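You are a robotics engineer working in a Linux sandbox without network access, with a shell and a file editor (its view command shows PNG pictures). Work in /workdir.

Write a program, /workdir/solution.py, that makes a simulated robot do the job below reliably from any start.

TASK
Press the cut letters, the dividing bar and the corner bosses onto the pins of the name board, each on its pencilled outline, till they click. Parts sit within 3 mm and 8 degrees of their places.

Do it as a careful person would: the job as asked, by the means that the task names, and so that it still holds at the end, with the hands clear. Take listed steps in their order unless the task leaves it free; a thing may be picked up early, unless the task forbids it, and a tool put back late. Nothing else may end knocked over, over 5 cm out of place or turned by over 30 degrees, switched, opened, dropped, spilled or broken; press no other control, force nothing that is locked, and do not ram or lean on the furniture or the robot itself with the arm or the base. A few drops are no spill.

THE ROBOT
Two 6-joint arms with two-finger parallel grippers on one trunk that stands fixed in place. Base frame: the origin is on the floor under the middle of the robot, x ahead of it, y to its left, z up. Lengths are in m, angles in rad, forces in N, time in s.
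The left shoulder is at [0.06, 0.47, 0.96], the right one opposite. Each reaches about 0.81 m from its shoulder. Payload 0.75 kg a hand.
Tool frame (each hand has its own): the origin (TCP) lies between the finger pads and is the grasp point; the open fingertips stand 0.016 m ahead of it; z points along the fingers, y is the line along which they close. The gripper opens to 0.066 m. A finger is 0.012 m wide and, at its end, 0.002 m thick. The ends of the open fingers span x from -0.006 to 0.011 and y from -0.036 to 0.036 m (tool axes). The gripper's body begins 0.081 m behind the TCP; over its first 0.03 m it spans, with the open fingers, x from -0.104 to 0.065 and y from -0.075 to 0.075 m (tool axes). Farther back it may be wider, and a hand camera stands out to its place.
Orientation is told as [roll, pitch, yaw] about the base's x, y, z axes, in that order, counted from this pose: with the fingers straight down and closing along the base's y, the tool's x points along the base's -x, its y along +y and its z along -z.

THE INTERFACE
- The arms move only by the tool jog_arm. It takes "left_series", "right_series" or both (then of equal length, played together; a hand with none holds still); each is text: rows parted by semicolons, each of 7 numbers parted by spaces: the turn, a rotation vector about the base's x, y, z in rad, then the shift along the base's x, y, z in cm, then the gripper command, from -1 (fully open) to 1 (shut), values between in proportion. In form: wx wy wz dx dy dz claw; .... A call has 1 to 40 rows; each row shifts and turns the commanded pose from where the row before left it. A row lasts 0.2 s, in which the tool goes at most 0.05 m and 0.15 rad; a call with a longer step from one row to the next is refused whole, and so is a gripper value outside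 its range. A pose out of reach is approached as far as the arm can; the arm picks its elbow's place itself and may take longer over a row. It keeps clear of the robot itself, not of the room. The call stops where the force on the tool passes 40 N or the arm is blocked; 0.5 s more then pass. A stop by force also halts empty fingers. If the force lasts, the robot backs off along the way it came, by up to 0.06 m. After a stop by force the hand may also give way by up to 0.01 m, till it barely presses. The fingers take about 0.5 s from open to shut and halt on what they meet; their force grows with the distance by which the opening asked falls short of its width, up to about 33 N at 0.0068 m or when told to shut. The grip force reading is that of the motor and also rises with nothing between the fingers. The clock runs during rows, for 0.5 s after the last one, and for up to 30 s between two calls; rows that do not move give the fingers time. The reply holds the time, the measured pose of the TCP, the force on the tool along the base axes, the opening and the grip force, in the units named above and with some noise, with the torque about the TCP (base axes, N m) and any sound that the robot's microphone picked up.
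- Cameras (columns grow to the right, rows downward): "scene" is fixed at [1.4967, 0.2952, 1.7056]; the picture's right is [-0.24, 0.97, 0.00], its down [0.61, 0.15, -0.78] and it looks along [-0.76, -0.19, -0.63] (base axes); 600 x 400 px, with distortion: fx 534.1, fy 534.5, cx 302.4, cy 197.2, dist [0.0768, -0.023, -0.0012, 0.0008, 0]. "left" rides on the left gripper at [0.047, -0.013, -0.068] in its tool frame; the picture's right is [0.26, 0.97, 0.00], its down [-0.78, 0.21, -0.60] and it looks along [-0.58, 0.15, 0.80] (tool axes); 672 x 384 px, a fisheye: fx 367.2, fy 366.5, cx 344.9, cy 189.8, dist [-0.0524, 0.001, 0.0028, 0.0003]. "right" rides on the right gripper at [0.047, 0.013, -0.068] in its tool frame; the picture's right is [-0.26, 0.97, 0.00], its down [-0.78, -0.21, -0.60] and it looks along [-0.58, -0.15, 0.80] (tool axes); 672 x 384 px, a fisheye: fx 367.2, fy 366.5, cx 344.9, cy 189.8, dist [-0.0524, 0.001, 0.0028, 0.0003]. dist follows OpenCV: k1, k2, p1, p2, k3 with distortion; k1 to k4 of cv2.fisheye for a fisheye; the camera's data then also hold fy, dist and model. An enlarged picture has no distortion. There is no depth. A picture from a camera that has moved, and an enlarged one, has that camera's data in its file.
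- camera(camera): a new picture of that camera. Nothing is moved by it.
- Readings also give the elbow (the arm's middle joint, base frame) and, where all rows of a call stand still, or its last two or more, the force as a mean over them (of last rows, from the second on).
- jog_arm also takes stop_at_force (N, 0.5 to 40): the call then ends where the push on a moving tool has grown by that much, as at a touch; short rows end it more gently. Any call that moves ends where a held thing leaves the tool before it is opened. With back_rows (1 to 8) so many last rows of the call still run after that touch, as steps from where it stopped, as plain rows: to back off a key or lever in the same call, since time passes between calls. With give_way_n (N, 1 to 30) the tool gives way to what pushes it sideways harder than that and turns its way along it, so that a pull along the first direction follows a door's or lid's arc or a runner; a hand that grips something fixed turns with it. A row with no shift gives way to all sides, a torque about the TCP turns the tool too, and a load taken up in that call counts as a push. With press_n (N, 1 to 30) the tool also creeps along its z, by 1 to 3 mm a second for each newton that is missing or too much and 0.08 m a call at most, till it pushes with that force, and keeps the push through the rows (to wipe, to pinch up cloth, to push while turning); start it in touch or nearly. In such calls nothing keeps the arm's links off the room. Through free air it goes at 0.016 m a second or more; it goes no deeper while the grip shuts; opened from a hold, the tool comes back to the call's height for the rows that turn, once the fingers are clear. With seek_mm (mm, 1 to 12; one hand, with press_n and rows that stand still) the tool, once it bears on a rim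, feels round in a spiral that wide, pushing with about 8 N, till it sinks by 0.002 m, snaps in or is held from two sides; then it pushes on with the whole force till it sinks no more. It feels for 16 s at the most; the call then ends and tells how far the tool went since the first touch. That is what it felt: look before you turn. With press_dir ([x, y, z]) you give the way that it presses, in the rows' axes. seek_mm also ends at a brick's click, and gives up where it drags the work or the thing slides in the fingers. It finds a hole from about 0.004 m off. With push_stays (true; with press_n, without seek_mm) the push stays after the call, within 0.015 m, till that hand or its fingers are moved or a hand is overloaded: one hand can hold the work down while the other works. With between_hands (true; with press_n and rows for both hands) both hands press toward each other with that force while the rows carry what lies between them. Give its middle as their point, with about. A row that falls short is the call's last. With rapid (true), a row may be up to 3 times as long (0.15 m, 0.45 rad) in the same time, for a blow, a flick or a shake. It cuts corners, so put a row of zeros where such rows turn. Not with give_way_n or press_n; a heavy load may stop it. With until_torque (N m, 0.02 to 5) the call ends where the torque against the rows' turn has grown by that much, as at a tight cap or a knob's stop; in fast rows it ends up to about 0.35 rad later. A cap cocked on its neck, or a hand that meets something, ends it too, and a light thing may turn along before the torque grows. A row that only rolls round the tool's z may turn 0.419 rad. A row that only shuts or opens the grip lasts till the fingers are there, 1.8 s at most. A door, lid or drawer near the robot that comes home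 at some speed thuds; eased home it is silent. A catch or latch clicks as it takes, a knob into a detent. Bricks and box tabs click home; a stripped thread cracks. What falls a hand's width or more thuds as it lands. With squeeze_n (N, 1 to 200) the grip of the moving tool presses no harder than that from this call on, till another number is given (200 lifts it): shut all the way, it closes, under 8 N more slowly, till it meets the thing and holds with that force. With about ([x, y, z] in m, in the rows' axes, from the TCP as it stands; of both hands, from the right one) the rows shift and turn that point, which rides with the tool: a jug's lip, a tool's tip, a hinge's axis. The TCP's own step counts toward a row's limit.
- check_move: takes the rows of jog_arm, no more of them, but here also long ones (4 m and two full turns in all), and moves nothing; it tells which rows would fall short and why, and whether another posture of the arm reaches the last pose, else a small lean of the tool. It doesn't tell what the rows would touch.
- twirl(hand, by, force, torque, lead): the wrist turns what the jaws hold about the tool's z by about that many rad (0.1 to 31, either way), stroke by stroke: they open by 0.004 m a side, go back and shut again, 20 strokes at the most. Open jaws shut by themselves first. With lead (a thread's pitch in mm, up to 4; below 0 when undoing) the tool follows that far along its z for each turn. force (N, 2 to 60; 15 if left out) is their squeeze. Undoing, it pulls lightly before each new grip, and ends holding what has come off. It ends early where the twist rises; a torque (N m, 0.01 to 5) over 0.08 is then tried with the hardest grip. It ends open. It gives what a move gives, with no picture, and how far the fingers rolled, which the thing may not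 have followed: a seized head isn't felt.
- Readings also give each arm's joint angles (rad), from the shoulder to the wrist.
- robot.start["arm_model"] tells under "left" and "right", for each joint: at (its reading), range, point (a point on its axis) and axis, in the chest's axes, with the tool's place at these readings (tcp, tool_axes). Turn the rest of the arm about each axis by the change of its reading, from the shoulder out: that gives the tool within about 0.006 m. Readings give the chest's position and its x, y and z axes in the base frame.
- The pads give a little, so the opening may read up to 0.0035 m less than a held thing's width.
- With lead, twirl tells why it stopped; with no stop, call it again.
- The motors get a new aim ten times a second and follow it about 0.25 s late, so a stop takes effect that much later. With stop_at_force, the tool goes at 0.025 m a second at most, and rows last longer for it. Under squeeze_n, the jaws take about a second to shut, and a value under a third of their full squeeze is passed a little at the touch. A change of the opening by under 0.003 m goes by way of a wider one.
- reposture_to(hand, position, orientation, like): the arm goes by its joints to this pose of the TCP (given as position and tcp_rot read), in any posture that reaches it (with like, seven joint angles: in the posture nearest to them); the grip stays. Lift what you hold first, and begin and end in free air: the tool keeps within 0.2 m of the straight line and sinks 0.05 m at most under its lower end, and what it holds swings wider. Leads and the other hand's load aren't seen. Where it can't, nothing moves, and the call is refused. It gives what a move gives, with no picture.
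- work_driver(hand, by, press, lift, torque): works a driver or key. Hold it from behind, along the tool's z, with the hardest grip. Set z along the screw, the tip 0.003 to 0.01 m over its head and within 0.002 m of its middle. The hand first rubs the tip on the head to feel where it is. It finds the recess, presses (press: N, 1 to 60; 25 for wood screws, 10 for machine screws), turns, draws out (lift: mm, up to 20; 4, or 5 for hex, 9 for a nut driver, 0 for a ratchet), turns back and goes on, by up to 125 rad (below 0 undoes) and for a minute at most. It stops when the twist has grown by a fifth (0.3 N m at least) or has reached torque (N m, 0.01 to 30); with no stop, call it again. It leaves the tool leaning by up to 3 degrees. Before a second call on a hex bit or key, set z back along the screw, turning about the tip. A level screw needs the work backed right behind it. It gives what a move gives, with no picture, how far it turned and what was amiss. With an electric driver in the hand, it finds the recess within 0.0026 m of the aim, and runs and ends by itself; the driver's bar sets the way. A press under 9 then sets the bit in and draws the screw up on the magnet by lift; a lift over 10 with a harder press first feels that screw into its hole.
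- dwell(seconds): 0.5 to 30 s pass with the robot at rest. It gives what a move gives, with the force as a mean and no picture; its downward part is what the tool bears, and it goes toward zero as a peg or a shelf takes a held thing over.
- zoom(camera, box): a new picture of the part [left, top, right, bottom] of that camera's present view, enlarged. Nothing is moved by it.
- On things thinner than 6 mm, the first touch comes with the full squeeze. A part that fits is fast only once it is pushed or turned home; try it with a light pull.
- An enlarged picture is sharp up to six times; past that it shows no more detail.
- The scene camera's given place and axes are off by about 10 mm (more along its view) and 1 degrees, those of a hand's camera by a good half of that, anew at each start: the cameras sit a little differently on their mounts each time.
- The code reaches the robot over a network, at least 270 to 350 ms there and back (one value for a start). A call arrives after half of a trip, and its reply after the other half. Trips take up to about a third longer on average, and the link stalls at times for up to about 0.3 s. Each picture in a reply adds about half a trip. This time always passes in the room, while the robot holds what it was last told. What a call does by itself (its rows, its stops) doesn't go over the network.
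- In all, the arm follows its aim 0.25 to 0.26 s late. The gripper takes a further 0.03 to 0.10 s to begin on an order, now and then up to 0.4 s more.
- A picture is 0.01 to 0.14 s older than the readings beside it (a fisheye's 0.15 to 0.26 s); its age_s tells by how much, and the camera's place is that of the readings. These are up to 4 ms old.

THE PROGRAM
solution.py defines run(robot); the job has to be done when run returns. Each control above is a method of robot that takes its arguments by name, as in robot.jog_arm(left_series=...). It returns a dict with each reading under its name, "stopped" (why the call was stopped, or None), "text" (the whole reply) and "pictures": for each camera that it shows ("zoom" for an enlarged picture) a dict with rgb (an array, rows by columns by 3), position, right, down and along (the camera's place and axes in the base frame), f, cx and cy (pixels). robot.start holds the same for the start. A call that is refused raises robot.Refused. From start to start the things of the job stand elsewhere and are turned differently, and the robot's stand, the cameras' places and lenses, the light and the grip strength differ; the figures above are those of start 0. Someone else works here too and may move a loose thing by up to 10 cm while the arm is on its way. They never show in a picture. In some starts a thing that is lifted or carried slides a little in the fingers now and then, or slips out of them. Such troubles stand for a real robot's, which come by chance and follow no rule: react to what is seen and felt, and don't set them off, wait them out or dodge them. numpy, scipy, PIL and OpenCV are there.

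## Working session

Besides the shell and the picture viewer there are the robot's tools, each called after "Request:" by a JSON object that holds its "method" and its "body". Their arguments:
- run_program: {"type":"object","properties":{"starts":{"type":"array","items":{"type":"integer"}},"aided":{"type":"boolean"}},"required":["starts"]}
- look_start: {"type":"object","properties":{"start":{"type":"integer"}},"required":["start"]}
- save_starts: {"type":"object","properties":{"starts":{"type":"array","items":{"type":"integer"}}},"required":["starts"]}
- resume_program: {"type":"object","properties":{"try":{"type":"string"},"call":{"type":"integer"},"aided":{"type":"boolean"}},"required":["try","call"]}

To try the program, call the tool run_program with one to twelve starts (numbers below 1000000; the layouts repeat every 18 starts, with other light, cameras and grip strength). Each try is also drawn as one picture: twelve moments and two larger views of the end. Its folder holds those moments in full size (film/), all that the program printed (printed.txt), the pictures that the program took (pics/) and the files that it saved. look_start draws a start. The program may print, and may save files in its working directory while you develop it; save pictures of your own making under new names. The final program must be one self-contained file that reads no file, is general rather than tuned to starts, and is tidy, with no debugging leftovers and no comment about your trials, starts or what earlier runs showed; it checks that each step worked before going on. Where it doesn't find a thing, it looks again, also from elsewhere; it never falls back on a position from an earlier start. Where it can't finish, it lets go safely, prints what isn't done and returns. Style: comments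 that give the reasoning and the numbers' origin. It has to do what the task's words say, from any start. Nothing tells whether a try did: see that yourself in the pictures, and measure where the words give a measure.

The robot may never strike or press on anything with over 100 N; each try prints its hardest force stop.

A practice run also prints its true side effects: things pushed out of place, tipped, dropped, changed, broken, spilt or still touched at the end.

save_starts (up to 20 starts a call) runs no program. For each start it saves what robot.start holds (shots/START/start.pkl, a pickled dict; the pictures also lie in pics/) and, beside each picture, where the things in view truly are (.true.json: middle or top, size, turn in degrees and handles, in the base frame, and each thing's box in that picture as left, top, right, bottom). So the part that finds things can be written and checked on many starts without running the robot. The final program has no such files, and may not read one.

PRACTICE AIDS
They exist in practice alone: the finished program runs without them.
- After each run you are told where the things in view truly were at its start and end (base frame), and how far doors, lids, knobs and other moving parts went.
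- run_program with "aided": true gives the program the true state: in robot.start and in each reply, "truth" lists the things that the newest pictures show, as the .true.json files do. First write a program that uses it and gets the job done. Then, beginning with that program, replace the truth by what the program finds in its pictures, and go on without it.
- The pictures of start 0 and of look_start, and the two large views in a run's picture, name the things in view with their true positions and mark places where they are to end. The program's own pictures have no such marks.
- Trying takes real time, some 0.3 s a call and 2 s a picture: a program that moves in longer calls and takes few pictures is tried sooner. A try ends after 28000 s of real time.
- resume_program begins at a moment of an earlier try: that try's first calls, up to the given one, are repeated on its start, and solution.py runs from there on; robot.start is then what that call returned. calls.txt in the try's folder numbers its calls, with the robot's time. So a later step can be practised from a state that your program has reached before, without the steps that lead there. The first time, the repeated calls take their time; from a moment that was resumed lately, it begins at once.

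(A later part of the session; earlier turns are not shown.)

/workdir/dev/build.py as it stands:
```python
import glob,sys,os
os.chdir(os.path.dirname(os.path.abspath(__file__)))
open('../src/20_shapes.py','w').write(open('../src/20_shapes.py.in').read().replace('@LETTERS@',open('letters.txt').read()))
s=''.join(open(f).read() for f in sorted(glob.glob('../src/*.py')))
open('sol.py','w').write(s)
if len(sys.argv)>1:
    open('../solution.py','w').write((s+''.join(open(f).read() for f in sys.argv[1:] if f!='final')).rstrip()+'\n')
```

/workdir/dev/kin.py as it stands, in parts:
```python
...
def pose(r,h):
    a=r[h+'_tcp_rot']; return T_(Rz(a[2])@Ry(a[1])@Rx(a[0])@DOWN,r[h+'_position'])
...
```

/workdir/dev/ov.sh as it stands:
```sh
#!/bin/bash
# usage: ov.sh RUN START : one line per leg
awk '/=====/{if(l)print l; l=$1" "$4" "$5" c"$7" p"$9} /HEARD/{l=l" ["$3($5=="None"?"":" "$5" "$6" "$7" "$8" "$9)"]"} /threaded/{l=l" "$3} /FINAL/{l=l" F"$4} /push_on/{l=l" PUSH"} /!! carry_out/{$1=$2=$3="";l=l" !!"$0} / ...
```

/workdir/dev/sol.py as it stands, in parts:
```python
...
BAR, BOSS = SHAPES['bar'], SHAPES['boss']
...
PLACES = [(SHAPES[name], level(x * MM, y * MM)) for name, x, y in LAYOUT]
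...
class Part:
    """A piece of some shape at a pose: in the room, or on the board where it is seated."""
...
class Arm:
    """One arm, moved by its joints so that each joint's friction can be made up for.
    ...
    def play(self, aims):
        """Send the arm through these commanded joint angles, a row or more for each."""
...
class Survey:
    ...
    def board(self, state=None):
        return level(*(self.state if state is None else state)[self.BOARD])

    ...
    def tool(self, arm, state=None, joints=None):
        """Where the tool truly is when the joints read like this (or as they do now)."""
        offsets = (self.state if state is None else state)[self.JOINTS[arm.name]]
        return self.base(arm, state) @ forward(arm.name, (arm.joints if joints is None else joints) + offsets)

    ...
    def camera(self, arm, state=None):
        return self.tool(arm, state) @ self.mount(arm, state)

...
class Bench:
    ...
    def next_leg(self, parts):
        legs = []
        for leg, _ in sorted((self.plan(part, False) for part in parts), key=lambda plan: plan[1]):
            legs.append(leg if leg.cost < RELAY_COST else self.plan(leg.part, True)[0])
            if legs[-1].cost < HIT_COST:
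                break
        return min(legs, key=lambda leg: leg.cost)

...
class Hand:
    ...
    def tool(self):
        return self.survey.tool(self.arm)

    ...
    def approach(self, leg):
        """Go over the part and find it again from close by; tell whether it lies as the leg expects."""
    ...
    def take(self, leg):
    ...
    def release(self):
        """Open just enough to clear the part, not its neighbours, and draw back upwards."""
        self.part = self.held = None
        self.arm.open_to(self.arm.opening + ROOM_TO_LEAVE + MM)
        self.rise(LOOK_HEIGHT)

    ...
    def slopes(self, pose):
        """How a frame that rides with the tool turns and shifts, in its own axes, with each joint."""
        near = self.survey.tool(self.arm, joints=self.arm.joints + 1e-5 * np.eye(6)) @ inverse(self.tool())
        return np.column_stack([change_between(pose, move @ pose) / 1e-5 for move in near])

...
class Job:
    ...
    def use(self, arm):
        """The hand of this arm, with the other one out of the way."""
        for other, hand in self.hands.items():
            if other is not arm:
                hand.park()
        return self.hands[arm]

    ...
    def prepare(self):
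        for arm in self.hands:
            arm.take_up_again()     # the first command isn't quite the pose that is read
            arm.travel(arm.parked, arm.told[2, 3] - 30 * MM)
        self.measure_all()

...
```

Request:
{"method": "run_program", "body": {"starts": [100,101,102,103,104,105,106,107,108,109]}}

```text
start 100: the program ran to its end; ended at 1407 s after 880 calls; force stops 0; side effects: none; picture: runs/033_start100/film.png
truly, at the start (base frame, m): name board middle [0.451, 0.17, 0.75], turned -93.0 degrees; cut letter middle [0.54, -0.31, 0.746], turned 149.0 degrees; cut letter middle [0.525, 0.56, 0.746], turned -177.0 degrees; cut letter middle [0.47, -0.13, 0.746], turned 79.0 degrees; cut letter middle [0.486, -0.055, 0.746], turned -83.0 degrees; cut letter middle [0.629, 0.035, 0.746], turned 115.0 degrees; cut letter middle [0.624, 0.329, 0.747], turned -142.0 degrees; cut letter middle [0.585, 0.404, 0.746], turned 2.0 degrees; cut letter middle [0.408, 0.427, 0.746], turned -11.0 degrees; dividing bar middle [0.47, -0.239, 0.746], turned -3.0 degrees; corner boss middle [0.569, -0.101, 0.748], turned 59.0 degrees; corner boss middle [0.394, -0.042, 0.748], turned 106.0 degrees; corner boss middle [0.384, 0.512, 0.748], turned -74.0 degrees; corner boss middle [0.458, 0.467, 0.748], turned -114.0 degrees; set square middle [0.643, 0.326, 0.741], turned 102.0 degrees; clip jaw middle [0.62, 0.487, 0.754], turned to -0.0 degrees (shut 0.0, open 40.0)
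truly, at the end (base frame, m): name board middle [0.441, 0.17, 0.75], turned -92.0 degrees; cut letter middle [0.484, 0.25, 0.758], turned -93.0 degrees; cut letter middle [0.489, 0.186, 0.758], turned -93.0 degrees; cut letter middle [0.379, 0.063, 0.758], turned 90.0 degrees; cut letter middle [0.484, 0.083, 0.758], turned -93.0 degrees; cut letter middle [0.398, 0.273, 0.758], turned -92.0 degrees; cut letter middle [0.388, 0.214, 0.758], turned -92.0 degrees; cut letter middle [0.393, 0.134, 0.758], turned -92.0 degrees; cut letter middle [0.476, 0.134, 0.758], turned 87.0 degrees; dividing bar middle [0.441, 0.17, 0.758], turned 88.0 degrees; corner boss middle [0.515, 0.021, 0.761], turned 72.0 degrees; corner boss middle [0.355, 0.028, 0.761], turned 118.0 degrees; corner boss middle [0.527, 0.313, 0.761], turned -151.0 degrees; corner boss middle [0.367, 0.32, 0.761], turned -142.0 degrees
truly, parts that move: clip jaw turns from 0 (shut) to 40 (open) degrees: -0 at the start, -0 to -0 on the way, -0 at the end
Trying again: the right camera shows no o where it was.
All 13 parts are pressed on.
sim 1407 real 1287

start 101: the program ran to its end; ended at 1694 s after 998 calls; force stops 0; side effects: none; picture: runs/033_start101/film.png
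truly, at the start (base frame, m): name board middle [0.551, 0.123, 0.75], turned -88.0 degrees; cut letter middle [0.595, -0.173, 0.746], turned 100.0 degrees; cut letter middle [0.523, 0.489, 0.746], turned -131.0 degrees; cut letter middle [0.675, -0.17, 0.746], turned -157.0 degrees; cut letter middle [0.507, -0.115, 0.746], turned -117.0 degrees; cut letter middle [0.588, -0.399, 0.746], turned -4.0 degrees; cut letter middle [0.48, 0.359, 0.746], turned -170.0 degrees; cut letter middle [0.655, 0.351, 0.746], turned 163.0 degrees; cut letter middle [0.636, 0.517, 0.746], turned -18.0 degrees; dividing bar middle [0.6, -0.298, 0.746], turned 0.0 degrees; corner boss middle [0.653, -0.085, 0.748], turned -138.0 degrees; corner boss middle [0.477, -0.266, 0.748], turned 63.0 degrees; corner boss middle [0.575, 0.387, 0.748], turned 150.0 degrees; corner boss middle [0.46, 0.447, 0.748], turned -90.0 degrees; set square middle [0.743, 0.276, 0.741], turned 102.0 degrees; clip jaw middle [0.72, 0.437, 0.754], turned to -0.0 degrees (shut 0.0, open 40.0)
truly, at the end (base frame, m): name board middle [0.52, 0.107, 0.75], turned -86.0 degrees; cut letter middle [0.554, 0.19, 0.758], turned -87.0 degrees; cut letter middle [0.566, 0.127, 0.758], turned -87.0 degrees; cut letter middle [0.469, -0.006, 0.758], turned -87.0 degrees; cut letter middle [0.572, 0.024, 0.758], turned -87.0 degrees; cut letter middle [0.466, 0.205, 0.758], turned -86.0 degrees; cut letter middle [0.463, 0.144, 0.758], turned -87.0 degrees; cut letter middle [0.475, 0.066, 0.758], turned -87.0 degrees; cut letter middle [0.559, 0.075, 0.758], turned -85.0 degrees; dividing bar middle [0.52, 0.107, 0.758], turned 93.0 degrees; corner boss middle [0.609, -0.034, 0.761], turned -124.0 degrees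; corner boss middle [0.449, -0.044, 0.761], turned 107.0 degrees; corner boss middle [0.591, 0.258, 0.761], turned 154.0 degrees; corner boss middle [0.431, 0.248, 0.761], turned -116.0 degrees
truly, parts that move: clip jaw turns from 0 (shut) to 40 (open) degrees: -0 at the start, -0 to -0 on the way, -0 at the end
Trying again: the left arm stopped: stopped in row 7 (left hand): the held thing left the tool; the commanded pose is now the measured one.
All 13 parts are pressed on.
sim 1694 real 1471

start 102: the program ran to its end; ended at 1616 s after 1004 calls; force stops 0; side effects: none; picture: runs/033_start102/film.png
truly, at the start (base frame, m): name board middle [0.443, 0.145, 0.75], turned -89.0 degrees; cut letter middle [0.394, -0.358, 0.746], turned 30.0 degrees; cut letter middle [0.556, 0.386, 0.746], turned -25.0 degrees; cut letter middle [0.577, -0.062, 0.746], turned -47.0 degrees; cut letter middle [0.332, -0.183, 0.746], turned 154.0 degrees; cut letter middle [0.416, -0.096, 0.746], turned 120.0 degrees; cut letter middle [0.47, 0.438, 0.746], turned -59.0 degrees; cut letter middle [0.367, 0.461, 0.746], turned 104.0 degrees; cut letter middle [0.434, 0.596, 0.746], turned 165.0 degrees; dividing bar middle [0.399, -0.252, 0.746], turned 1.0 degrees; corner boss middle [0.477, -0.316, 0.748], turned 73.0 degrees; corner boss middle [0.616, 0.002, 0.748], turned 84.0 degrees; corner boss middle [0.476, 0.368, 0.748], turned 150.0 degrees; corner boss middle [0.46, 0.523, 0.748], turned 8.0 degrees; clip jaw middle [0.57, 0.487, 0.754], turned to -0.0 degrees (shut 0.0, open 40.0); binder clip middle [0.576, 0.485, 0.748], turned 160.0 degrees
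truly, at the end (base frame, m): name board middle [0.436, 0.14, 0.75], turned -89.0 degrees; cut letter middle [0.474, 0.222, 0.758], turned -89.0 degrees; cut letter middle [0.482, 0.158, 0.758], turned -89.0 degrees; cut letter middle [0.473, 0.106, 0.758], turned -90.0 degrees; cut letter middle [0.484, 0.055, 0.758], turned -90.0 degrees; cut letter middle [0.387, 0.241, 0.758], turned -89.0 degrees; cut letter middle [0.38, 0.181, 0.758], turned -89.0 degrees; cut letter middle [0.389, 0.101, 0.758], turned -89.0 degrees; cut letter middle [0.38, 0.03, 0.758], turned 90.0 degrees; dividing bar middle [0.436, 0.14, 0.758], turned -89.0 degrees; corner boss middle [0.518, -0.004, 0.761], turned 62.0 degrees; corner boss middle [0.358, -0.007, 0.761], turned 140.0 degrees; corner boss middle [0.354, 0.285, 0.761], turned 130.0 degrees; corner boss middle [0.514, 0.288, 0.761], turned -40.0 degrees
truly, parts that move: clip jaw turns from 0 (shut) to 40 (open) degrees: -0 at the start, -0 to -0 on the way, -0 at the end
Trying again: the left camera shows no la where it was.
Trying again: the left arm stopped: stopped in row 7 (left hand): the held thing left the tool; the commanded pose is now the measured one.
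Trying again: the right arm stopped: stopped in row 7 (right hand): the held thing left the tool; the commanded pose is now the measured one.
All 13 parts are pressed on.
sim 1615 real 1493

start 103: the program ran to its end; ended at 1484 s after 903 calls; force stops 0; side effects: none; picture: runs/033_start103/film.png
truly, at the start (base frame, m): name board middle [0.517, 0.097, 0.75], turned -91.0 degrees; cut letter middle [0.516, -0.403, 0.746], turned 164.0 degrees; cut letter middle [0.501, 0.352, 0.746], turned -84.0 degrees; cut letter middle [0.615, -0.202, 0.746], turned 16.0 degrees; cut letter middle [0.456, -0.131, 0.746], turned -5.0 degrees; cut letter middle [0.543, -0.161, 0.746], turned -110.0 degrees; cut letter middle [0.422, 0.422, 0.746], turned 155.0 degrees; cut letter middle [0.653, 0.334, 0.746], turned 18.0 degrees; cut letter middle [0.432, 0.354, 0.746], turned -36.0 degrees; dividing bar middle [0.557, -0.294, 0.746], turned -3.0 degrees; corner boss middle [0.519, -0.254, 0.748], turned -8.0 degrees; corner boss middle [0.456, -0.197, 0.748], turned -32.0 degrees; corner boss middle [0.485, 0.424, 0.748], turned 112.0 degrees; corner boss middle [0.563, 0.325, 0.748], turned 81.0 degrees; clip jaw middle [0.67, 0.437, 0.754], turned to -0.0 degrees (shut 0.0, open 40.0); binder clip middle [0.676, 0.435, 0.748], turned 160.0 degrees
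truly, at the end (base frame, m): name board middle [0.487, 0.082, 0.75], turned -91.0 degrees; cut letter middle [0.527, 0.163, 0.758], turned -91.0 degrees; cut letter middle [0.534, 0.099, 0.758], turned -91.0 degrees; cut letter middle [0.523, 0.047, 0.758], turned 88.0 degrees; cut letter middle [0.532, -0.004, 0.758], turned -91.0 degrees; cut letter middle [0.441, 0.184, 0.758], turned -91.0 degrees; cut letter middle [0.433, 0.124, 0.758], turned -91.0 degrees; cut letter middle [0.439, 0.044, 0.758], turned -91.0 degrees; cut letter middle [0.428, -0.026, 0.758], turned 89.0 degrees; dividing bar middle [0.487, 0.082, 0.758], turned 89.0 degrees; corner boss middle [0.565, -0.065, 0.761], turned 22.0 degrees; corner boss middle [0.405, -0.063, 0.761], turned -3.0 degrees; corner boss middle [0.409, 0.229, 0.761], turned 80.0 degrees; corner boss middle [0.569, 0.227, 0.761], turned 86.0 degrees
truly, parts that move: clip jaw turns from 0 (shut) to 40 (open) degrees: -0 at the start, -0 to -0 on the way, -0 at the end
All 13 parts are pressed on.
sim 1484 real 1361

start 104: the program ran to its end; ended at 1689 s after 1069 calls; force stops 0; side effects: none; picture: runs/033_start104/film.png
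truly, at the start (base frame, m): name board middle [0.466, 0.134, 0.75], turned -90.0 degrees; cut letter middle [0.406, -0.142, 0.746], turned -3.0 degrees; cut letter middle [0.401, 0.518, 0.746], turned -147.0 degrees; cut letter middle [0.438, -0.349, 0.746], turned -50.0 degrees; cut letter middle [0.408, -0.078, 0.746], turned -81.0 degrees; cut letter middle [0.537, -0.098, 0.746], turned -92.0 degrees; cut letter middle [0.489, 0.599, 0.746], turned 82.0 degrees; cut letter middle [0.657, 0.383, 0.746], turned -180.0 degrees; cut letter middle [0.653, 0.303, 0.748], turned -66.0 degrees; dividing bar middle [0.464, -0.243, 0.746], turned -2.0 degrees; corner boss middle [0.436, -0.193, 0.748], turned -42.0 degrees; corner boss middle [0.641, -0.311, 0.748], turned -33.0 degrees; corner boss middle [0.548, 0.445, 0.748], turned 157.0 degrees; corner boss middle [0.503, 0.457, 0.748], turned 96.0 degrees; clip jaw middle [0.62, 0.487, 0.754], turned to -0.0 degrees (shut 0.0, open 40.0); binder clip middle [0.626, 0.485, 0.748], turned 160.0 degrees
truly, at the end (base frame, m): name board middle [0.459, 0.135, 0.75], turned -90.0 degrees; cut letter middle [0.498, 0.216, 0.758], turned -90.0 degrees; cut letter middle [0.506, 0.152, 0.758], turned -90.0 degrees; cut letter middle [0.402, 0.025, 0.758], turned 90.0 degrees; cut letter middle [0.506, 0.049, 0.758], turned -90.0 degrees; cut letter middle [0.412, 0.236, 0.758], turned -90.0 degrees; cut letter middle [0.404, 0.176, 0.758], turned -90.0 degrees; cut letter middle [0.412, 0.096, 0.758], turned -90.0 degrees; cut letter middle [0.496, 0.1, 0.758], turned -90.0 degrees; dividing bar middle [0.459, 0.135, 0.758], turned -90.0 degrees; corner boss middle [0.38, -0.011, 0.761], turned 4.0 degrees;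 corner boss middle [0.54, -0.011, 0.761], turned -3.0 degrees; corner boss middle [0.539, 0.281, 0.761], turned 148.0 degrees; corner boss middle [0.379, 0.281, 0.761], turned 67.0 degrees
truly, parts that move: clip jaw turns from 0 (shut) to 40 (open) degrees: -0 at the start, -0 to -0 on the way, -0 at the end
Trying again: the right arm stopped: stopped in row 7 (right hand): the held thing left the tool; the commanded pose is now the measured one.
All 13 parts are pressed on.
sim 1689 real 1564

start 105: the program ran to its end; ended at 1745 s after 1076 calls; force stops 0; side effects: none; picture: runs/033_start105/film.png
truly, at the start (base frame, m): name board middle [0.583, 0.083, 0.75], turned -94.0 degrees; cut letter middle [0.554, -0.243, 0.746], turned -76.0 degrees; cut letter middle [0.739, 0.345, 0.746], turned 174.0 degrees; cut letter middle [0.636, -0.211, 0.746], turned 55.0 degrees; cut letter middle [0.474, -0.152, 0.746], turned -82.0 degrees; cut letter middle [0.669, -0.137, 0.746], turned -94.0 degrees; cut letter middle [0.54, 0.416, 0.746], turned -68.0 degrees; cut letter middle [0.625, 0.361, 0.746], turned 94.0 degrees; cut letter middle [0.486, 0.34, 0.746], turned -75.0 degrees; dividing bar middle [0.618, -0.319, 0.746], turned -2.0 degrees; corner boss middle [0.461, -0.291, 0.748], turned 95.0 degrees; corner boss middle [0.621, -0.279, 0.748], turned -49.0 degrees; corner boss middle [0.597, 0.437, 0.748], turned -162.0 degrees; corner boss middle [0.465, 0.448, 0.748], turned 112.0 degrees
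truly, at the end (base frame, m): name board middle [0.559, 0.072, 0.75], turned -94.0 degrees; cut letter middle [0.604, 0.15, 0.758], turned -95.0 degrees; cut letter middle [0.607, 0.085, 0.758], turned -95.0 degrees; cut letter middle [0.493, -0.033, 0.758], turned 85.0 degrees; cut letter middle [0.599, -0.017, 0.758], turned -94.0 degrees; cut letter middle [0.519, 0.176, 0.758], turned -94.0 degrees; cut letter middle [0.507, 0.117, 0.758], turned -94.0 degrees; cut letter middle [0.509, 0.037, 0.758], turned -95.0 degrees; cut letter middle [0.592, 0.035, 0.758], turned 87.0 degrees; dividing bar middle [0.559, 0.072, 0.758], turned -95.0 degrees; corner boss middle [0.467, -0.067, 0.761], turned 95.0 degrees; corner boss middle [0.627, -0.08, 0.761], turned -24.0 degrees; corner boss middle [0.65, 0.211, 0.761], turned -173.0 degrees; corner boss middle [0.49, 0.224, 0.761], turned 61.0 degrees
truly, parts that move: clip jaw turns from 0 (shut) to 40 (open) degrees: -0 at the start, -0 to -0 on the way, -0 at the end
Trying again: the left camera shows no o where it was.
All 13 parts are pressed on.
sim 1745 real 1510

start 106: the program ran to its end; ended at 1479 s after 898 calls; force stops 0; side effects: none; picture: runs/033_start106/film.png
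truly, at the start (base frame, m): name board middle [0.52, 0.137, 0.75], turned -85.0 degrees; cut letter middle [0.481, -0.34, 0.746], turned 36.0 degrees; cut letter middle [0.455, 0.614, 0.746], turned 147.0 degrees; cut letter middle [0.504, -0.251, 0.746], turned -8.0 degrees; cut letter middle [0.419, -0.083, 0.746], turned -85.0 degrees; cut letter middle [0.536, -0.091, 0.746], turned -138.0 degrees; cut letter middle [0.401, 0.356, 0.746], turned -77.0 degrees; cut letter middle [0.588, 0.376, 0.746], turned 21.0 degrees; cut letter middle [0.39, 0.489, 0.746], turned -122.0 degrees; dividing bar middle [0.37, -0.222, 0.746], turned -113.0 degrees; corner boss middle [0.363, 0.01, 0.748], turned -12.0 degrees; corner boss middle [0.362, -0.09, 0.748], turned 24.0 degrees; corner boss middle [0.498, 0.482, 0.748], turned -150.0 degrees; corner boss middle [0.504, 0.348, 0.748], turned 48.0 degrees; clip jaw middle [0.62, 0.487, 0.754], turned to -0.0 degrees (shut 0.0, open 40.0); binder clip middle [0.625, 0.485, 0.748], turned 160.0 degrees
truly, at the end (base frame, m): name board middle [0.493, 0.117, 0.75], turned -84.0 degrees; cut letter middle [0.524, 0.202, 0.758], turned -85.0 degrees; cut letter middle [0.538, 0.139, 0.758], turned -85.0 degrees; cut letter middle [0.446, 0.003, 0.758], turned 96.0 degrees; cut letter middle [0.548, 0.036, 0.758], turned -85.0 degrees; cut letter middle [0.436, 0.213, 0.758], turned -84.0 degrees; cut letter middle [0.434, 0.153, 0.758], turned -85.0 degrees; cut letter middle [0.45, 0.074, 0.758], turned -84.0 degrees; cut letter middle [0.533, 0.086, 0.758], turned 96.0 degrees; dividing bar middle [0.493, 0.117, 0.758], turned -84.0 degrees; corner boss middle [0.586, -0.02, 0.761], turned -10.0 degrees; corner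 boss middle [0.427, -0.036, 0.761], turned 46.0 degrees; corner boss middle [0.399, 0.255, 0.761], turned 175.0 degrees; corner boss middle [0.558, 0.27, 0.761], turned 69.0 degrees
truly, parts that move: clip jaw turns from 0 (shut) to 40 (open) degrees: -0 at the start, -0 to -0 on the way, -0 at the end
Trying again: the fingers did not get down beside the ni.
All 13 parts are pressed on.
sim 1479 real 1360

start 107: the program ran to its end; ended at 1274 s after 841 calls; force stops 0; side effects: none; picture: runs/033_start107/film.png
truly, at the start (base frame, m): name board middle [0.466, 0.184, 0.75], turned -93.0 degrees; cut letter middle [0.455, -0.115, 0.746], turned -96.0 degrees; cut letter middle [0.484, 0.491, 0.746], turned -116.0 degrees; cut letter middle [0.366, -0.078, 0.746], turned -106.0 degrees; cut letter middle [0.451, -0.038, 0.746], turned -98.0 degrees; cut letter middle [0.625, 0.046, 0.746], turned -106.0 degrees; cut letter middle [0.38, 0.559, 0.746], turned 140.0 degrees; cut letter middle [0.475, 0.606, 0.746], turned -49.0 degrees; cut letter middle [0.371, 0.489, 0.746], turned -55.0 degrees; dividing bar middle [0.496, -0.26, 0.746], turned 174.0 degrees; corner boss middle [0.532, -0.011, 0.748], turned 164.0 degrees; corner boss middle [0.591, -0.16, 0.748], turned 105.0 degrees; corner boss middle [0.498, 0.382, 0.748], turned -165.0 degrees; corner boss middle [0.466, 0.422, 0.748], turned -84.0 degrees; set square middle [0.643, 0.376, 0.741], turned 102.0 degrees; clip jaw middle [0.62, 0.537, 0.754], turned to -0.0 degrees (shut 0.0, open 40.0)
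truly, at the end (base frame, m): name board middle [0.461, 0.181, 0.75], turned -93.0 degrees; cut letter middle [0.504, 0.261, 0.758], turned -93.0 degrees; cut letter middle [0.508, 0.196, 0.758], turned -92.0 degrees; cut letter middle [0.496, 0.145, 0.758], turned -93.0 degrees; cut letter middle [0.504, 0.093, 0.758], turned -93.0 degrees; cut letter middle [0.418, 0.284, 0.758], turned -92.0 degrees; cut letter middle [0.408, 0.225, 0.758], turned -93.0 degrees; cut letter middle [0.412, 0.145, 0.758], turned -93.0 degrees; cut letter middle [0.399, 0.075, 0.758], turned -93.0 degrees; dividing bar middle [0.461, 0.181, 0.758], turned -93.0 degrees; corner boss middle [0.534, 0.032, 0.761], turned 171.0 degrees; corner boss middle [0.374, 0.039, 0.761], turned 133.0 degrees; corner boss middle [0.547, 0.323, 0.761], turned 171.0 degrees; corner boss middle [0.388, 0.331, 0.761], turned -101.0 degrees
truly, parts that move: clip jaw turns from 0 (shut) to 40 (open) degrees: -0 at the start, -0 to -0 on the way, -0 at the end
All 13 parts are pressed on.
sim 1274 real 1254

start 108: the program ran to its end; ended at 1410 s after 891 calls; force stops 0; side effects: none; picture: runs/033_start108/film.png
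truly, at the start (base frame, m): name board middle [0.557, 0.036, 0.75], turned -90.0 degrees; cut letter middle [0.716, -0.356, 0.746], turned 5.0 degrees; cut letter middle [0.532, 0.263, 0.746], turned -163.0 degrees; cut letter middle [0.725, -0.198, 0.746], turned -67.0 degrees; cut letter middle [0.612, -0.195, 0.746], turned -147.0 degrees; cut letter middle [0.622, -0.328, 0.746], turned -179.0 degrees; cut letter middle [0.623, 0.477, 0.746], turned -13.0 degrees; cut letter middle [0.612, 0.268, 0.746], turned -93.0 degrees; cut letter middle [0.564, 0.374, 0.746], turned -154.0 degrees; dividing bar middle [0.477, -0.326, 0.746], turned 81.0 degrees; corner boss middle [0.5, -0.157, 0.748], turned 83.0 degrees; corner boss middle [0.564, -0.336, 0.748], turned -151.0 degrees; corner boss middle [0.647, 0.398, 0.748], turned -154.0 degrees; corner boss middle [0.682, 0.17, 0.748], turned -7.0 degrees
truly, at the end (base frame, m): name board middle [0.526, 0.044, 0.75], turned -91.0 degrees; cut letter middle [0.566, 0.125, 0.758], turned -91.0 degrees; cut letter middle [0.573, 0.06, 0.758], turned -91.0 degrees; cut letter middle [0.466, -0.064, 0.758], turned -90.0 degrees; cut letter middle [0.571, -0.043, 0.758], turned -91.0 degrees; cut letter middle [0.48, 0.146, 0.758], turned -91.0 degrees; cut letter middle [0.472, 0.086, 0.758], turned -91.0 degrees; cut letter middle [0.478, 0.006, 0.758], turned -91.0 degrees; cut letter middle [0.562, 0.009, 0.758], turned 87.0 degrees; dividing bar middle [0.526, 0.044, 0.758], turned 89.0 degrees; corner boss middle [0.603, -0.103, 0.761], turned 81.0 degrees; corner boss middle [0.443, -0.101, 0.761], turned -116.0 degrees; corner boss middle [0.448, 0.191, 0.761], turned -165.0 degrees; corner boss middle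 [0.608, 0.189, 0.761], turned -34.0 degrees
truly, parts that move: clip jaw turns from 0 (shut) to 40 (open) degrees: -0 at the start, -0 to -0 on the way, -0 at the end
All 13 parts are pressed on.
sim 1410 real 1319

start 109: the program ran to its end; ended at 1570 s after 955 calls; force stops 0; side effects: none; picture: runs/033_start109/film.png
truly, at the start (base frame, m): name board middle [0.564, 0.143, 0.75], turned -89.0 degrees; cut letter middle [0.554, -0.292, 0.746], turned -121.0 degrees; cut letter middle [0.423, 0.479, 0.746], turned -84.0 degrees; cut letter middle [0.464, -0.268, 0.746], turned 107.0 degrees; cut letter middle [0.53, -0.084, 0.746], turned -94.0 degrees; cut letter middle [0.624, -0.086, 0.746], turned 116.0 degrees; cut letter middle [0.51, 0.53, 0.746], turned 179.0 degrees; cut letter middle [0.656, 0.37, 0.746], turned 83.0 degrees; cut letter middle [0.503, 0.347, 0.746], turned 155.0 degrees; dividing bar middle [0.517, -0.193, 0.746], turned -11.0 degrees; corner boss middle [0.43, -0.124, 0.748], turned 133.0 degrees; corner boss middle [0.425, 0.007, 0.748], turned -59.0 degrees; corner boss middle [0.595, 0.458, 0.748], turned 73.0 degrees; corner boss middle [0.442, 0.553, 0.748], turned -22.0 degrees; clip jaw middle [0.67, 0.487, 0.754], turned to -0.0 degrees (shut 0.0, open 40.0); set square middle [0.693, 0.326, 0.741], turned 102.0 degrees
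truly, at the end (base frame, m): name board middle [0.54, 0.122, 0.75], turned -89.0 degrees; cut letter middle [0.579, 0.204, 0.758], turned -90.0 degrees; cut letter middle [0.587, 0.14, 0.758], turned -90.0 degrees; cut letter middle [0.577, 0.088, 0.758], turned -91.0 degrees; cut letter middle [0.588, 0.037, 0.758], turned -89.0 degrees; cut letter middle [0.492, 0.223, 0.758], turned -89.0 degrees; cut letter middle [0.485, 0.163, 0.758], turned -89.0 degrees; cut letter middle [0.494, 0.083, 0.758], turned -89.0 degrees; cut letter middle [0.484, 0.012, 0.758], turned -90.0 degrees; dividing bar middle [0.54, 0.122, 0.758], turned -90.0 degrees; corner boss middle [0.462, -0.025, 0.761], turned 150.0 degrees; corner boss middle [0.622, -0.023, 0.761], turned -44.0 degrees; corner boss middle [0.619, 0.269, 0.761], turned 67.0 degrees; corner boss middle [0.459, 0.267, 0.761], turned -52.0 degrees
truly, parts that move: clip jaw turns from 0 (shut) to 40 (open) degrees: -0 at the start, -0 to -0 on the way, -0 at the end
All 13 parts are pressed on.
sim 1570 real 1365
```

```bash
cd /workdir/dev; cp -r ../src src_033; ls ../runs/033_start100 ../runs/033_start100/film; for s in 100 101 102 103 104 105 106 107 108 109; do f=../runs/033_start$s/trace.txt; echo $s snaps $(grep -o "snap" $f | wc -l) pops $(grep -o "'pop\|pop" $f | wc -l) thud $(grep -c thud $f) push $(grep -c push_on $f) threadFalse $(grep -c "threaded False" $f) worstF $(grep FINAL $f | awk '{print $4}' | sort -n | tail -1); done; head -5 ../runs/033_start100/calls.txt | cut -c1-200
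```

```text
../runs/033_start100:
D.pkl
calls.txt
film
film.png
pics
printed.txt
solution.py
trace.txt

../runs/033_start100/film:
00_0s.png
01_54s.png
02_98s.png
03_176s.png
04_249s.png
05_351s.png
06_446s.png
07_613s.png
08_845s.png
09_1113s.png
10_1235s.png
11_1407s.png
100 snaps 13 pops 0 thud 0 push 0 threadFalse 0 worstF 0.56
101 snaps 13 pops 0 thud 0 push 0 threadFalse 0 worstF 0.34
102 snaps 13 pops 1 thud 0 push 2 threadFalse 0 worstF 0.42
103 snaps 14 pops 1 thud 0 push 1 threadFalse 0 worstF 0.35
104 snaps 13 pops 1 thud 0 push 3 threadFalse 0 worstF 0.45
105 snaps 12 pops 0 thud 0 push 1 threadFalse 0 worstF 0.47
106 snaps 14 pops 1 thud 0 push 1 threadFalse 0 worstF 0.58
107 snaps 13 pops 0 thud 0 push 0 threadFalse 0 worstF 0.43
108 snaps 13 pops 0 thud 0 push 0 threadFalse 0 worstF 0.47
109 snaps 13 pops 0 thud 0 push 0 threadFalse 0 worstF 0.51
1 0.9 s reposture_to
2 4.8 s jog_arm
3 5.9 s reposture_to
4 11.1 s jog_arm
5 11.5 s camera
```

View /workdir/runs/033_start102/film.png

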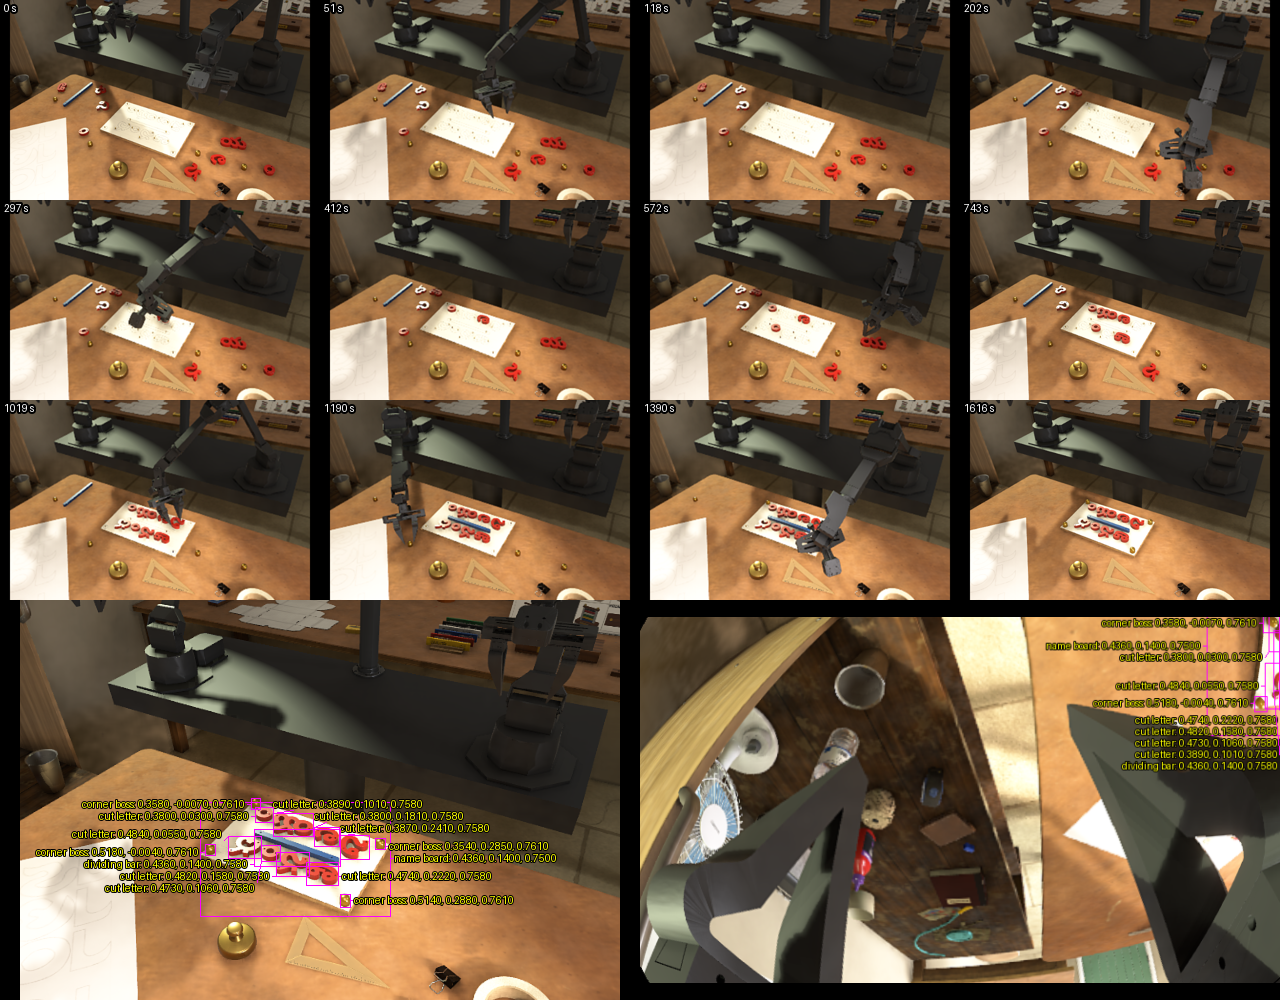

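```bash
cd /workdir/dev; for s in 102 104 105; do echo == $s; bash ov.sh 33 $s | grep "PUSH\|pop"; done; awk '/=====/{b=""} {b=b"\n"$0} /push_on/{p=1} /FINAL/&&p{print b; p=0}' ../runs/033_start105/trace.txt | grep -v "   c \[\|fit \[\|pic " | cut -c1-150 | tail -75
```

```text
== 102
1166 right boss c14.8 p12 True [snap] [pop] F0.42 PUSH [snap] F0.35
1462 right boss c4.8 p10 True F0.31 PUSH F0.31
== 104
1321 right boss c0.2 p12 True [pop] F0.26 PUSH [snap] F0.21
1415 right boss c0.2 p12 F0.27 PUSH F0.18
1472 left o c0.2 p7 F0.20 PUSH F0.45
== 105
1313 left boss c0.1 p11 True F0.25 PUSH F0.27

 1313  carry_out ===== left boss cost 0.1 place 11 from [478.11 444.68 742.17] to [-146.  -80.    0.] lean 30 real 1187
 1313   approach 
 1320       search [4] 0.98 80 [ 0.   -0.01  0.04  0.   -6.74 -0.71]
 1320       search [4] 0.46 42 [ -0.    -0.03 -48.66   0.78  -8.27  -3.72]
 1320       search [4, 5] 0.47 75 [-8.38  0.72 -1.35  0.49 -9.17 -6.89]
 1320   take 
 1326      settled 3 [ 2.05 -0.44  0.92] sag [-2. 21.  4. -9.  5. 10.] F [-6.5 -2.1  3. ]
 1330      settled 2 [-2.71 -0.86 -2.16] sag [-4. 21.  4. -7.  4. 10.] F [ 2.2  1.3 -5.3]
 1331      settled 2 [-2.05 -0.   -0.36] sag [-3. 21.  4. -7.  4. 10.] F [-5.4 -1.   3.8]
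 1331      settled 2 [-2.05 -0.   -0.36] sag [-3. 21.  4. -7.  4. 10.] F [-5.4 -1.   3.8]
 1331      settled 2 [-2.05 -0.   -0.36] sag [-3. 21.  4. -7.  4. 10.] F [-5.4 -1.   3.8]
 1332     opening 17.3 of 19.0 held-grip [-0.    0.11 -0.   -0.55 -0.   -0.45]
 1332   carry_to 
 1340      settled 1 [-0.78  0.2   0.64] sag [-1. 24. 10. -5. -1.  9.] F [-8.3  2.9  2.2]
 1340   thread_on 
 1340    line_up 
 1340       REL [-0.28  0.09  0.13  0.26 -0.   23.59] q [0.29 0.89 1.14 0.59 1.39 0.96]
 1345       settled 3 [-1.31  0.05 -0.68] sag [-4. 24.  7. -5.  2.  3.] F [ 5.7 -1.9 -3.4]
 1346       settled 1 [-0.76  0.01 -0.93] sag [-4. 21.  7. -5. -1.  0.] F [-6.2  2.6  2.4]
 1361       REL [-0.3  -0.19 -0.09  0.15 -0.83  8.74] q [0.29 0.92 1.14 0.59 1.37 0.94]
 1366       REL [-0.14 -0.19 -0.25  0.37 -0.39  8.6 ] q [0.29 0.92 1.14 0.59 1.37 0.94]
 1382      REL [-0.24 -0.04 -0.27  0.37 -0.33  1.62] q [0.29 0.93 1.14 0.59 1.36 0.94]
 1382     threaded True
 1384     p [-0.01 -0.03  0.11  0.81  0.04 -0.5 ] F [-2.   0.4  6.3] op 17.3
 1385     p [ 0.21 -0.17 -0.02  0.89  0.11 -0.57] F [ 0.9 -0.1 12.9] op 17.3
 1386     p [ 0.86 -0.51 -0.54  0.98  0.16 -0.75] F [-6.3  0.9 14.9] op 17.5
 1387     p [ 0.94 -0.58 -0.61  1.03  0.19 -0.73] F [ 5.3 -3.7 17.4] op 17.5
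 1388     p [ 1.42 -1.04 -1.17  0.93  0.39 -0.84] F [ 4.2 -4.2 18.4] op 17.5
 1390     p [ 1.9  -1.37 -1.74  0.94  0.5  -1.14] F [-4.8 -3.4 20.5] op 17.5
 1391     p [ 1.78 -1.36 -1.71  0.93  0.46 -0.96] F [ 4.1 -2.7 12.3] op 17.5
 1392     p [ 0.96 -0.92 -1.21  0.87  0.37 -1.  ] F [-2.2  2.   7. ] op 17.5
 1392   release 
 1395   inspect 
 1397     FINAL beside 0.25 [0.31]
 1397   push_on 
 1400      settled 2 [ 1.46 -0.11  1.06] sag [-4. 28. 13. -5.  0.  1.] F [-1.3 -0.7 -3.8]
 1404      settled 2 [-0.36  0.09 -0.62] sag [-3. 23.  5. -5. 11. 11.] F [-0.3  0.5  3.1]
 1406      settled 2 [1.09 0.41 1.21] sag [-2. 21. 11. -4.  3.  6.] F [-9.3  2.6  2.1]
 1409      p [ 0.08  0.05  0.03 -0.2   0.14 -1.18] F [-3.4  0.9  5.2] op 4.3
 1410      p [ 0.2  -0.14 -0.13  0.08  0.1  -1.55] F [ 2.3 -1.5 10.9] op 4.3
 1411      p [ 0.33 -0.22 -0.26 -0.02  0.37 -1.8 ] F [-2.5 -1.3 17. ] op 4.2
 1412      p [ 0.64 -0.46 -0.5   0.08  0.5  -1.93] F [ 5.  -5.6 17.7] op 4.2
 1413      p [ 1.05 -0.79 -0.93  0.03  0.61 -1.92] F [ 3.1 -6.1 18.7] op 3.9
 1414      p [ 1.47 -1.17 -1.36  0.04  0.79 -1.99] F [ 4.5 -7.9 20.3] op 3.9
 1415      p [ 1.55 -1.28 -1.45  0.08  0.94 -1.97] F [ 7.1 -9.7 21.7] op 3.9
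 1416      p [ 2.25 -1.69 -2.14  0.11  1.18 -1.98] F [-6.2 -8.1 24.2] op 3.9
 1417      p [ 2.35 -1.8  -2.2   0.27  1.3  -2.15] F [ 1.9 -9.7 29.1] op 3.9
 1418      p [ 2.51 -1.93 -2.41  0.27  1.57 -2.18] F [  5.3 -12.1  30.9] op 3.8
 1420      p [ 2.49 -1.93 -2.41  0.27  1.48 -1.89] F [-1.3 -6.  18.2] op 4.4
 1421      p [ 1.28 -1.13 -1.12  0.55  1.2  -1.43] F [-0.5 -2.6 11.2] op 4.7
 1426      settled 2 [ 1.05 -0.66 -1.01] sag [-2. 29.  1. -7.  7.  8.] F [11.8 -4.3 -3.8]
 1429      settled 2 [ 2.02 -0.61  0.97] sag [-2. 34.  1. -7.  6.  5.] F [ 3.8 -1.4 -4.8]
 1432      settled 2 [ 0.9  -0.19  1.22] sag [-1. 27.  1. -7.  6.  5.] F [ 2.9 -1.4  1.5]
 1434      p [-0.01  0.08 -0.15  0.13  0.03 -0.11] F [-5.5  0.2  5. ] op 4.4
 1436      p [ 0.24  0.05 -0.14  0.19  0.01 -0.56] F [-5.9  1.1 11.9] op 4.5
 1436      p [ 0.45 -0.18 -0.49  0.36 -0.11 -0.59] F [-11.7   0.1  11.7] op 4.4
 1438      p [ 1.08 -0.52 -1.23  0.39  0.13 -0.64] F [-10.8  -0.6  14.3] op 4.6
 1439      p [ 1.18 -0.64 -1.25  0.65  0.16 -0.81] F [ 3.2 -5.6 19.7] op 4.5
 1440      p [ 1.66 -0.89 -1.37  0.62  0.31 -0.8 ] F [ 1.7 -5.4 21.8] op 4.6
 1441      p [ 2.03 -1.09 -1.78  0.58  0.46 -0.81] F [-8.3 -3.7 23.2] op 5.0
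 1442      p [ 2.15 -1.19 -1.82  0.77  0.7  -0.87] F [ 4.  -8.7 25.5] op 5.1
 1443      p [ 2.71 -1.75 -2.48  0.85  0.9  -0.96] F [  6.9 -11.1  28.9] op 5.1
 1444      p [ 2.8  -1.93 -2.57  1.09  0.82 -0.92] F [ 0.7 -8.9 30.4] op 5.1
 1445      p [ 3.2  -2.26 -2.92  1.16  1.16 -0.98] F [  1.1 -11.6  33.6] op 5.4
 1446      p [ 2.79 -1.9  -2.44  1.28  0.9  -0.63] F [-4.9 -4.4 19.8] op 4.4
 1447      p [ 1.46 -0.62 -1.13  0.92  1.25 -0.45] F [-9.4 -0.4 11. ] op 4.6
 1449   inspect 
 1450     FINAL beside 0.27 [0.35]
```

```bash
cd /workdir/dev; cat > x_pull.py <<'EOF'

# dev harness: resume at the end of a try and pull on seated bosses
class Proxy:
    def __init__(s, robot):
        s.r = robot; s.start = dict(robot.start)
        s.start['pictures'] = {c: robot.camera(camera=c)['pictures'][c] for c in ('scene', 'left', 'right')}
    def __getattr__(s, n): return getattr(s.r, n)
def truth_of(robot):
    t = robot.camera(camera='scene').get('truth') or []
    t = t['things'] if isinstance(t, dict) else t
    return [(k['name'].split()[-1], [round(v * 1e3, 1) for v in k['centre']], k.get('tilt', 0)) for k in t if 'boss' in k['name'] or 'board' in k['name']]
def _run0(robot):
    robot = Proxy(robot); job = Job(robot); b = job.bench
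    b.seated = {i: Part(s, h) for i, (s, h) in enumerate(PLACES)}
    job.prepare(); print(truth_of(robot))
    for place in (11, 9):
        part = Part(BOSS, job.survey.board() @ b.seated.pop(place).pose); b.loose.append(part)
        leg = b.next_leg([part]); hand = job.use(leg.arm)
        hand.approach(leg); hand.take(leg); print('place', place, part.pose[:3, 3], hand.arm.reply.get('heard'))
        z0 = hand.tool()[2, 3]; aim = hand.arm.aim; per = hand.slopes(hand.tool() @ hand.held)[5] / Arm.STIFFNESS
        for force in range(6, 40, 3):
            hand.arm.play([aim + force * per])
            print(force, 'rise %.1f' % ((hand.tool()[2, 3] - z0) * 1e3), hand.arm.force, hand.arm.reply.get('heard'), truth_of(robot))
            if hand.tool()[2, 3] - z0 > 0.007: break
        hand.arm.play([aim]); hand.release(); b.seated[place] = Part(BOSS, PLACES[place][1])
EOF
python3 build.py x_debug.py x_pull.py; tail -3 ../runs/033_start105/calls.txt
```

```text
1074 1733.6 s zoom
1075 1743.1 s jog_arm
1076 1745.2 s jog_arm
```

Request:
{"method": "resume_program", "body": {"try": "033_start105", "call": 1076, "aided": true}}

```text
start 105: the program crashed; ended at 1877 s after 50 calls; force stops 0; side effects: none; picture: runs/034_start105/film.png
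truly, at the start (base frame, m): name board middle [0.583, 0.083, 0.75], turned -94.0 degrees; cut letter middle [0.554, -0.243, 0.746], turned -76.0 degrees; cut letter middle [0.739, 0.345, 0.746], turned 174.0 degrees; cut letter middle [0.636, -0.211, 0.746], turned 55.0 degrees; cut letter middle [0.474, -0.152, 0.746], turned -82.0 degrees; cut letter middle [0.669, -0.137, 0.746], turned -94.0 degrees; cut letter middle [0.54, 0.416, 0.746], turned -68.0 degrees; cut letter middle [0.625, 0.361, 0.746], turned 94.0 degrees; cut letter middle [0.486, 0.34, 0.746], turned -75.0 degrees; dividing bar middle [0.618, -0.319, 0.746], turned -2.0 degrees; corner boss middle [0.461, -0.291, 0.748], turned 95.0 degrees; corner boss middle [0.621, -0.279, 0.748], turned -49.0 degrees; corner boss middle [0.597, 0.437, 0.748], turned -162.0 degrees; corner boss middle [0.465, 0.448, 0.748], turned 112.0 degrees
truly, at the end (base frame, m): name board middle [0.559, 0.072, 0.75], turned -94.0 degrees; cut letter middle [0.604, 0.15, 0.758], turned -95.0 degrees; cut letter middle [0.607, 0.085, 0.758], turned -95.0 degrees; cut letter middle [0.493, -0.033, 0.758], turned 85.0 degrees; cut letter middle [0.599, -0.017, 0.758], turned -94.0 degrees; cut letter middle [0.519, 0.176, 0.758], turned -94.0 degrees; cut letter middle [0.507, 0.117, 0.758], turned -94.0 degrees; cut letter middle [0.509, 0.037, 0.758], turned -95.0 degrees; cut letter middle [0.592, 0.035, 0.758], turned 87.0 degrees; dividing bar middle [0.559, 0.072, 0.758], turned -95.0 degrees; corner boss middle [0.467, -0.067, 0.761], turned 95.0 degrees; corner boss middle [0.627, -0.08, 0.761], turned -24.0 degrees; corner boss middle [0.65, 0.211, 0.761], turned -173.0 degrees; corner boss middle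 [0.49, 0.224, 0.761], turned 61.0 degrees
truly, parts that move: clip jaw turns from 0 (shut) to 40 (open) degrees: -0 at the start, -0 to -0 on the way, -0 at the end
  return _methods._mean(a, axis=axis, dtype=dtype,
  ret = ret.dtype.type(ret / rcount)
sim 1867 real 1152
Traceback (most recent call last):
  File "solution.py", line 2483, in run
    try: _run0(robot)
         ~~~~~^^^^^^^
  File "solution.py", line 2500, in _run0
    job.prepare(); print(truth_of(robot))
    ~~~~~~~~~~~^^
  File "solution.py", line 2149, in prepare
    self.measure_all()
    ~~~~~~~~~~~~~~~~^^
  File "solution.py", line 2403, in g
    r = f(*a, **k)
  File "solution.py", line 2166, in measure_all
    return self.take_stock(picture, seen)
           ~~~~~~~~~~~~~~~^^^^^^^^^^^^^^^
  File "solution.py", line 2403, in g
    r = f(*a, **k)
  File "solution.py", line 2196, in take_stock
    bench.clutter = map_clutter(picture, self.survey.scene_camera, board, bench.parts(), bench.table_top)
                    ~~~~~~~~~~~^^^^^^^^^^^^^^^^^^^^^^^^^^^^^^^^^^^^^^^^^^^^^^^^^^^^^^^^^^^^^^^^^^^^^^^^^^
  File "solution.py", line 693, in map_clutter
    near_side = points[..., 0] < points[known][:, 0].min()
                                 ~~~~~~~~~~~~~~~~~~~~~~~^^
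ValueError: zero-size array to reduction operation minimum which has no identity
```

```bash
cd /workdir/dev; sed -i 's/^    job.prepare(); print(truth_of(robot))/    paint(b.table_top, [np.array([(0.46, -0.3), (0.72, -0.3), (0.72, 0.45), (0.46, 0.45)])], 1); job.prepare(); print(truth_of(robot))/' x_pull.py; python3 build.py x_debug.py x_pull.py
```

```text
(no output)
```

Request:
{"method": "resume_program", "body": {"try": "033_start105", "call": 1076, "aided": true}}

```text
start 105: the program ran to its end; ended at 1948 s after 85 calls; force stops 0; side effects: none; picture: runs/035_start105/film.png
truly, at the start (base frame, m): name board middle [0.583, 0.083, 0.75], turned -94.0 degrees; cut letter middle [0.554, -0.243, 0.746], turned -76.0 degrees; cut letter middle [0.739, 0.345, 0.746], turned 174.0 degrees; cut letter middle [0.636, -0.211, 0.746], turned 55.0 degrees; cut letter middle [0.474, -0.152, 0.746], turned -82.0 degrees; cut letter middle [0.669, -0.137, 0.746], turned -94.0 degrees; cut letter middle [0.54, 0.416, 0.746], turned -68.0 degrees; cut letter middle [0.625, 0.361, 0.746], turned 94.0 degrees; cut letter middle [0.486, 0.34, 0.746], turned -75.0 degrees; dividing bar middle [0.618, -0.319, 0.746], turned -2.0 degrees; corner boss middle [0.461, -0.291, 0.748], turned 95.0 degrees; corner boss middle [0.621, -0.279, 0.748], turned -49.0 degrees; corner boss middle [0.597, 0.437, 0.748], turned -162.0 degrees; corner boss middle [0.465, 0.448, 0.748], turned 112.0 degrees
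truly, at the end (base frame, m): name board middle [0.564, 0.072, 0.75], turned -95.0 degrees; cut letter middle [0.61, 0.15, 0.758], turned -95.0 degrees; cut letter middle [0.613, 0.085, 0.758], turned -95.0 degrees; cut letter middle [0.498, -0.032, 0.758], turned 85.0 degrees; cut letter middle [0.604, -0.017, 0.758], turned -95.0 degrees; cut letter middle [0.525, 0.176, 0.758], turned -95.0 degrees; cut letter middle [0.513, 0.117, 0.758], turned -95.0 degrees; cut letter middle [0.514, 0.037, 0.758], turned -95.0 degrees; cut letter middle [0.598, 0.034, 0.758], turned 87.0 degrees; dividing bar middle [0.564, 0.072, 0.758], turned -95.0 degrees; corner boss middle [0.473, -0.067, 0.761], turned 94.0 degrees; corner boss middle [0.632, -0.08, 0.761], turned -24.0 degrees; corner boss middle [0.656, 0.211, 0.761], turned -173.0 degrees; corner boss middle [0.497, 0.224, 0.761], turned 61.0 degrees; set square middle [0.743, 0.276, 0.741], turned 102.0 degrees; paper weight middle [0.815, 0.115, 0.763], turned 90.0 degrees
truly, parts that move: clip jaw turns from 0 (shut) to 40 (open) degrees: -0 at the start, -0 to -0 on the way, -0 at the end
[('board', [559.0, 72.0, 750.0], 0), ('boss', [467.0, -67.0, 761.0], 0), ('boss', [627.0, -80.0, 761.0], 0), ('boss', [650.0, 211.0, 761.0], 0), ('boss', [490.0, 224.0, 761.0], 0)]
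place 11 [0.49 0.23 0.76] None
6 rise 2.9 [-11.4   3.   -2.9] None [('board', [561.0, 68.0, 752.0], 1), ('boss', [471.0, -73.0, 761.0], 1), ('boss', [630.0, -84.0, 761.0], 1), ('boss', [651.0, 207.0, 764.0], 1), ('boss', [491.0, 219.0, 764.0], 1)]
9 rise 6.6 [-9.7  4.1 -3.1] None [('board', [563.0, 65.0, 754.0], 1), ('boss', [473.0, -76.0, 761.0], 1), ('boss', [633.0, -87.0, 761.0], 1), ('boss', [652.0, 205.0, 768.0], 1), ('boss', [493.0, 215.0, 768.0], 1)]
12 rise 9.2 [-1.2  2.3 -4.3] None [('board', [564.0, 60.0, 756.0], 2), ('boss', [476.0, -81.0, 761.0], 2), ('boss', [635.0, -90.0, 761.0], 2), ('boss', [653.0, 201.0, 770.0], 2), ('boss', [493.0, 210.0, 770.0], 2)]
place 9 [0.66 0.22 0.76] None
6 rise 3.8 [-0.8  1.8 -7.8] None [('board', [564.0, 70.0, 753.0], 1), ('boss', [472.0, -68.0, 761.0], 1), ('boss', [631.0, -82.0, 761.0], 1), ('boss', [656.0, 209.0, 765.0], 1), ('boss', [497.0, 223.0, 765.0], 1)]
9 rise 8.7 [ 0.  -0.6 -8.3] None [('board', [566.0, 69.0, 755.0], 2), ('boss', [472.0, -68.0, 761.0], 2), ('boss', [632.0, -84.0, 761.0], 2), ('boss', [660.0, 207.0, 770.0], 2), ('boss', [500.0, 222.0, 770.0], 2)]
sim 1948 real 180
```

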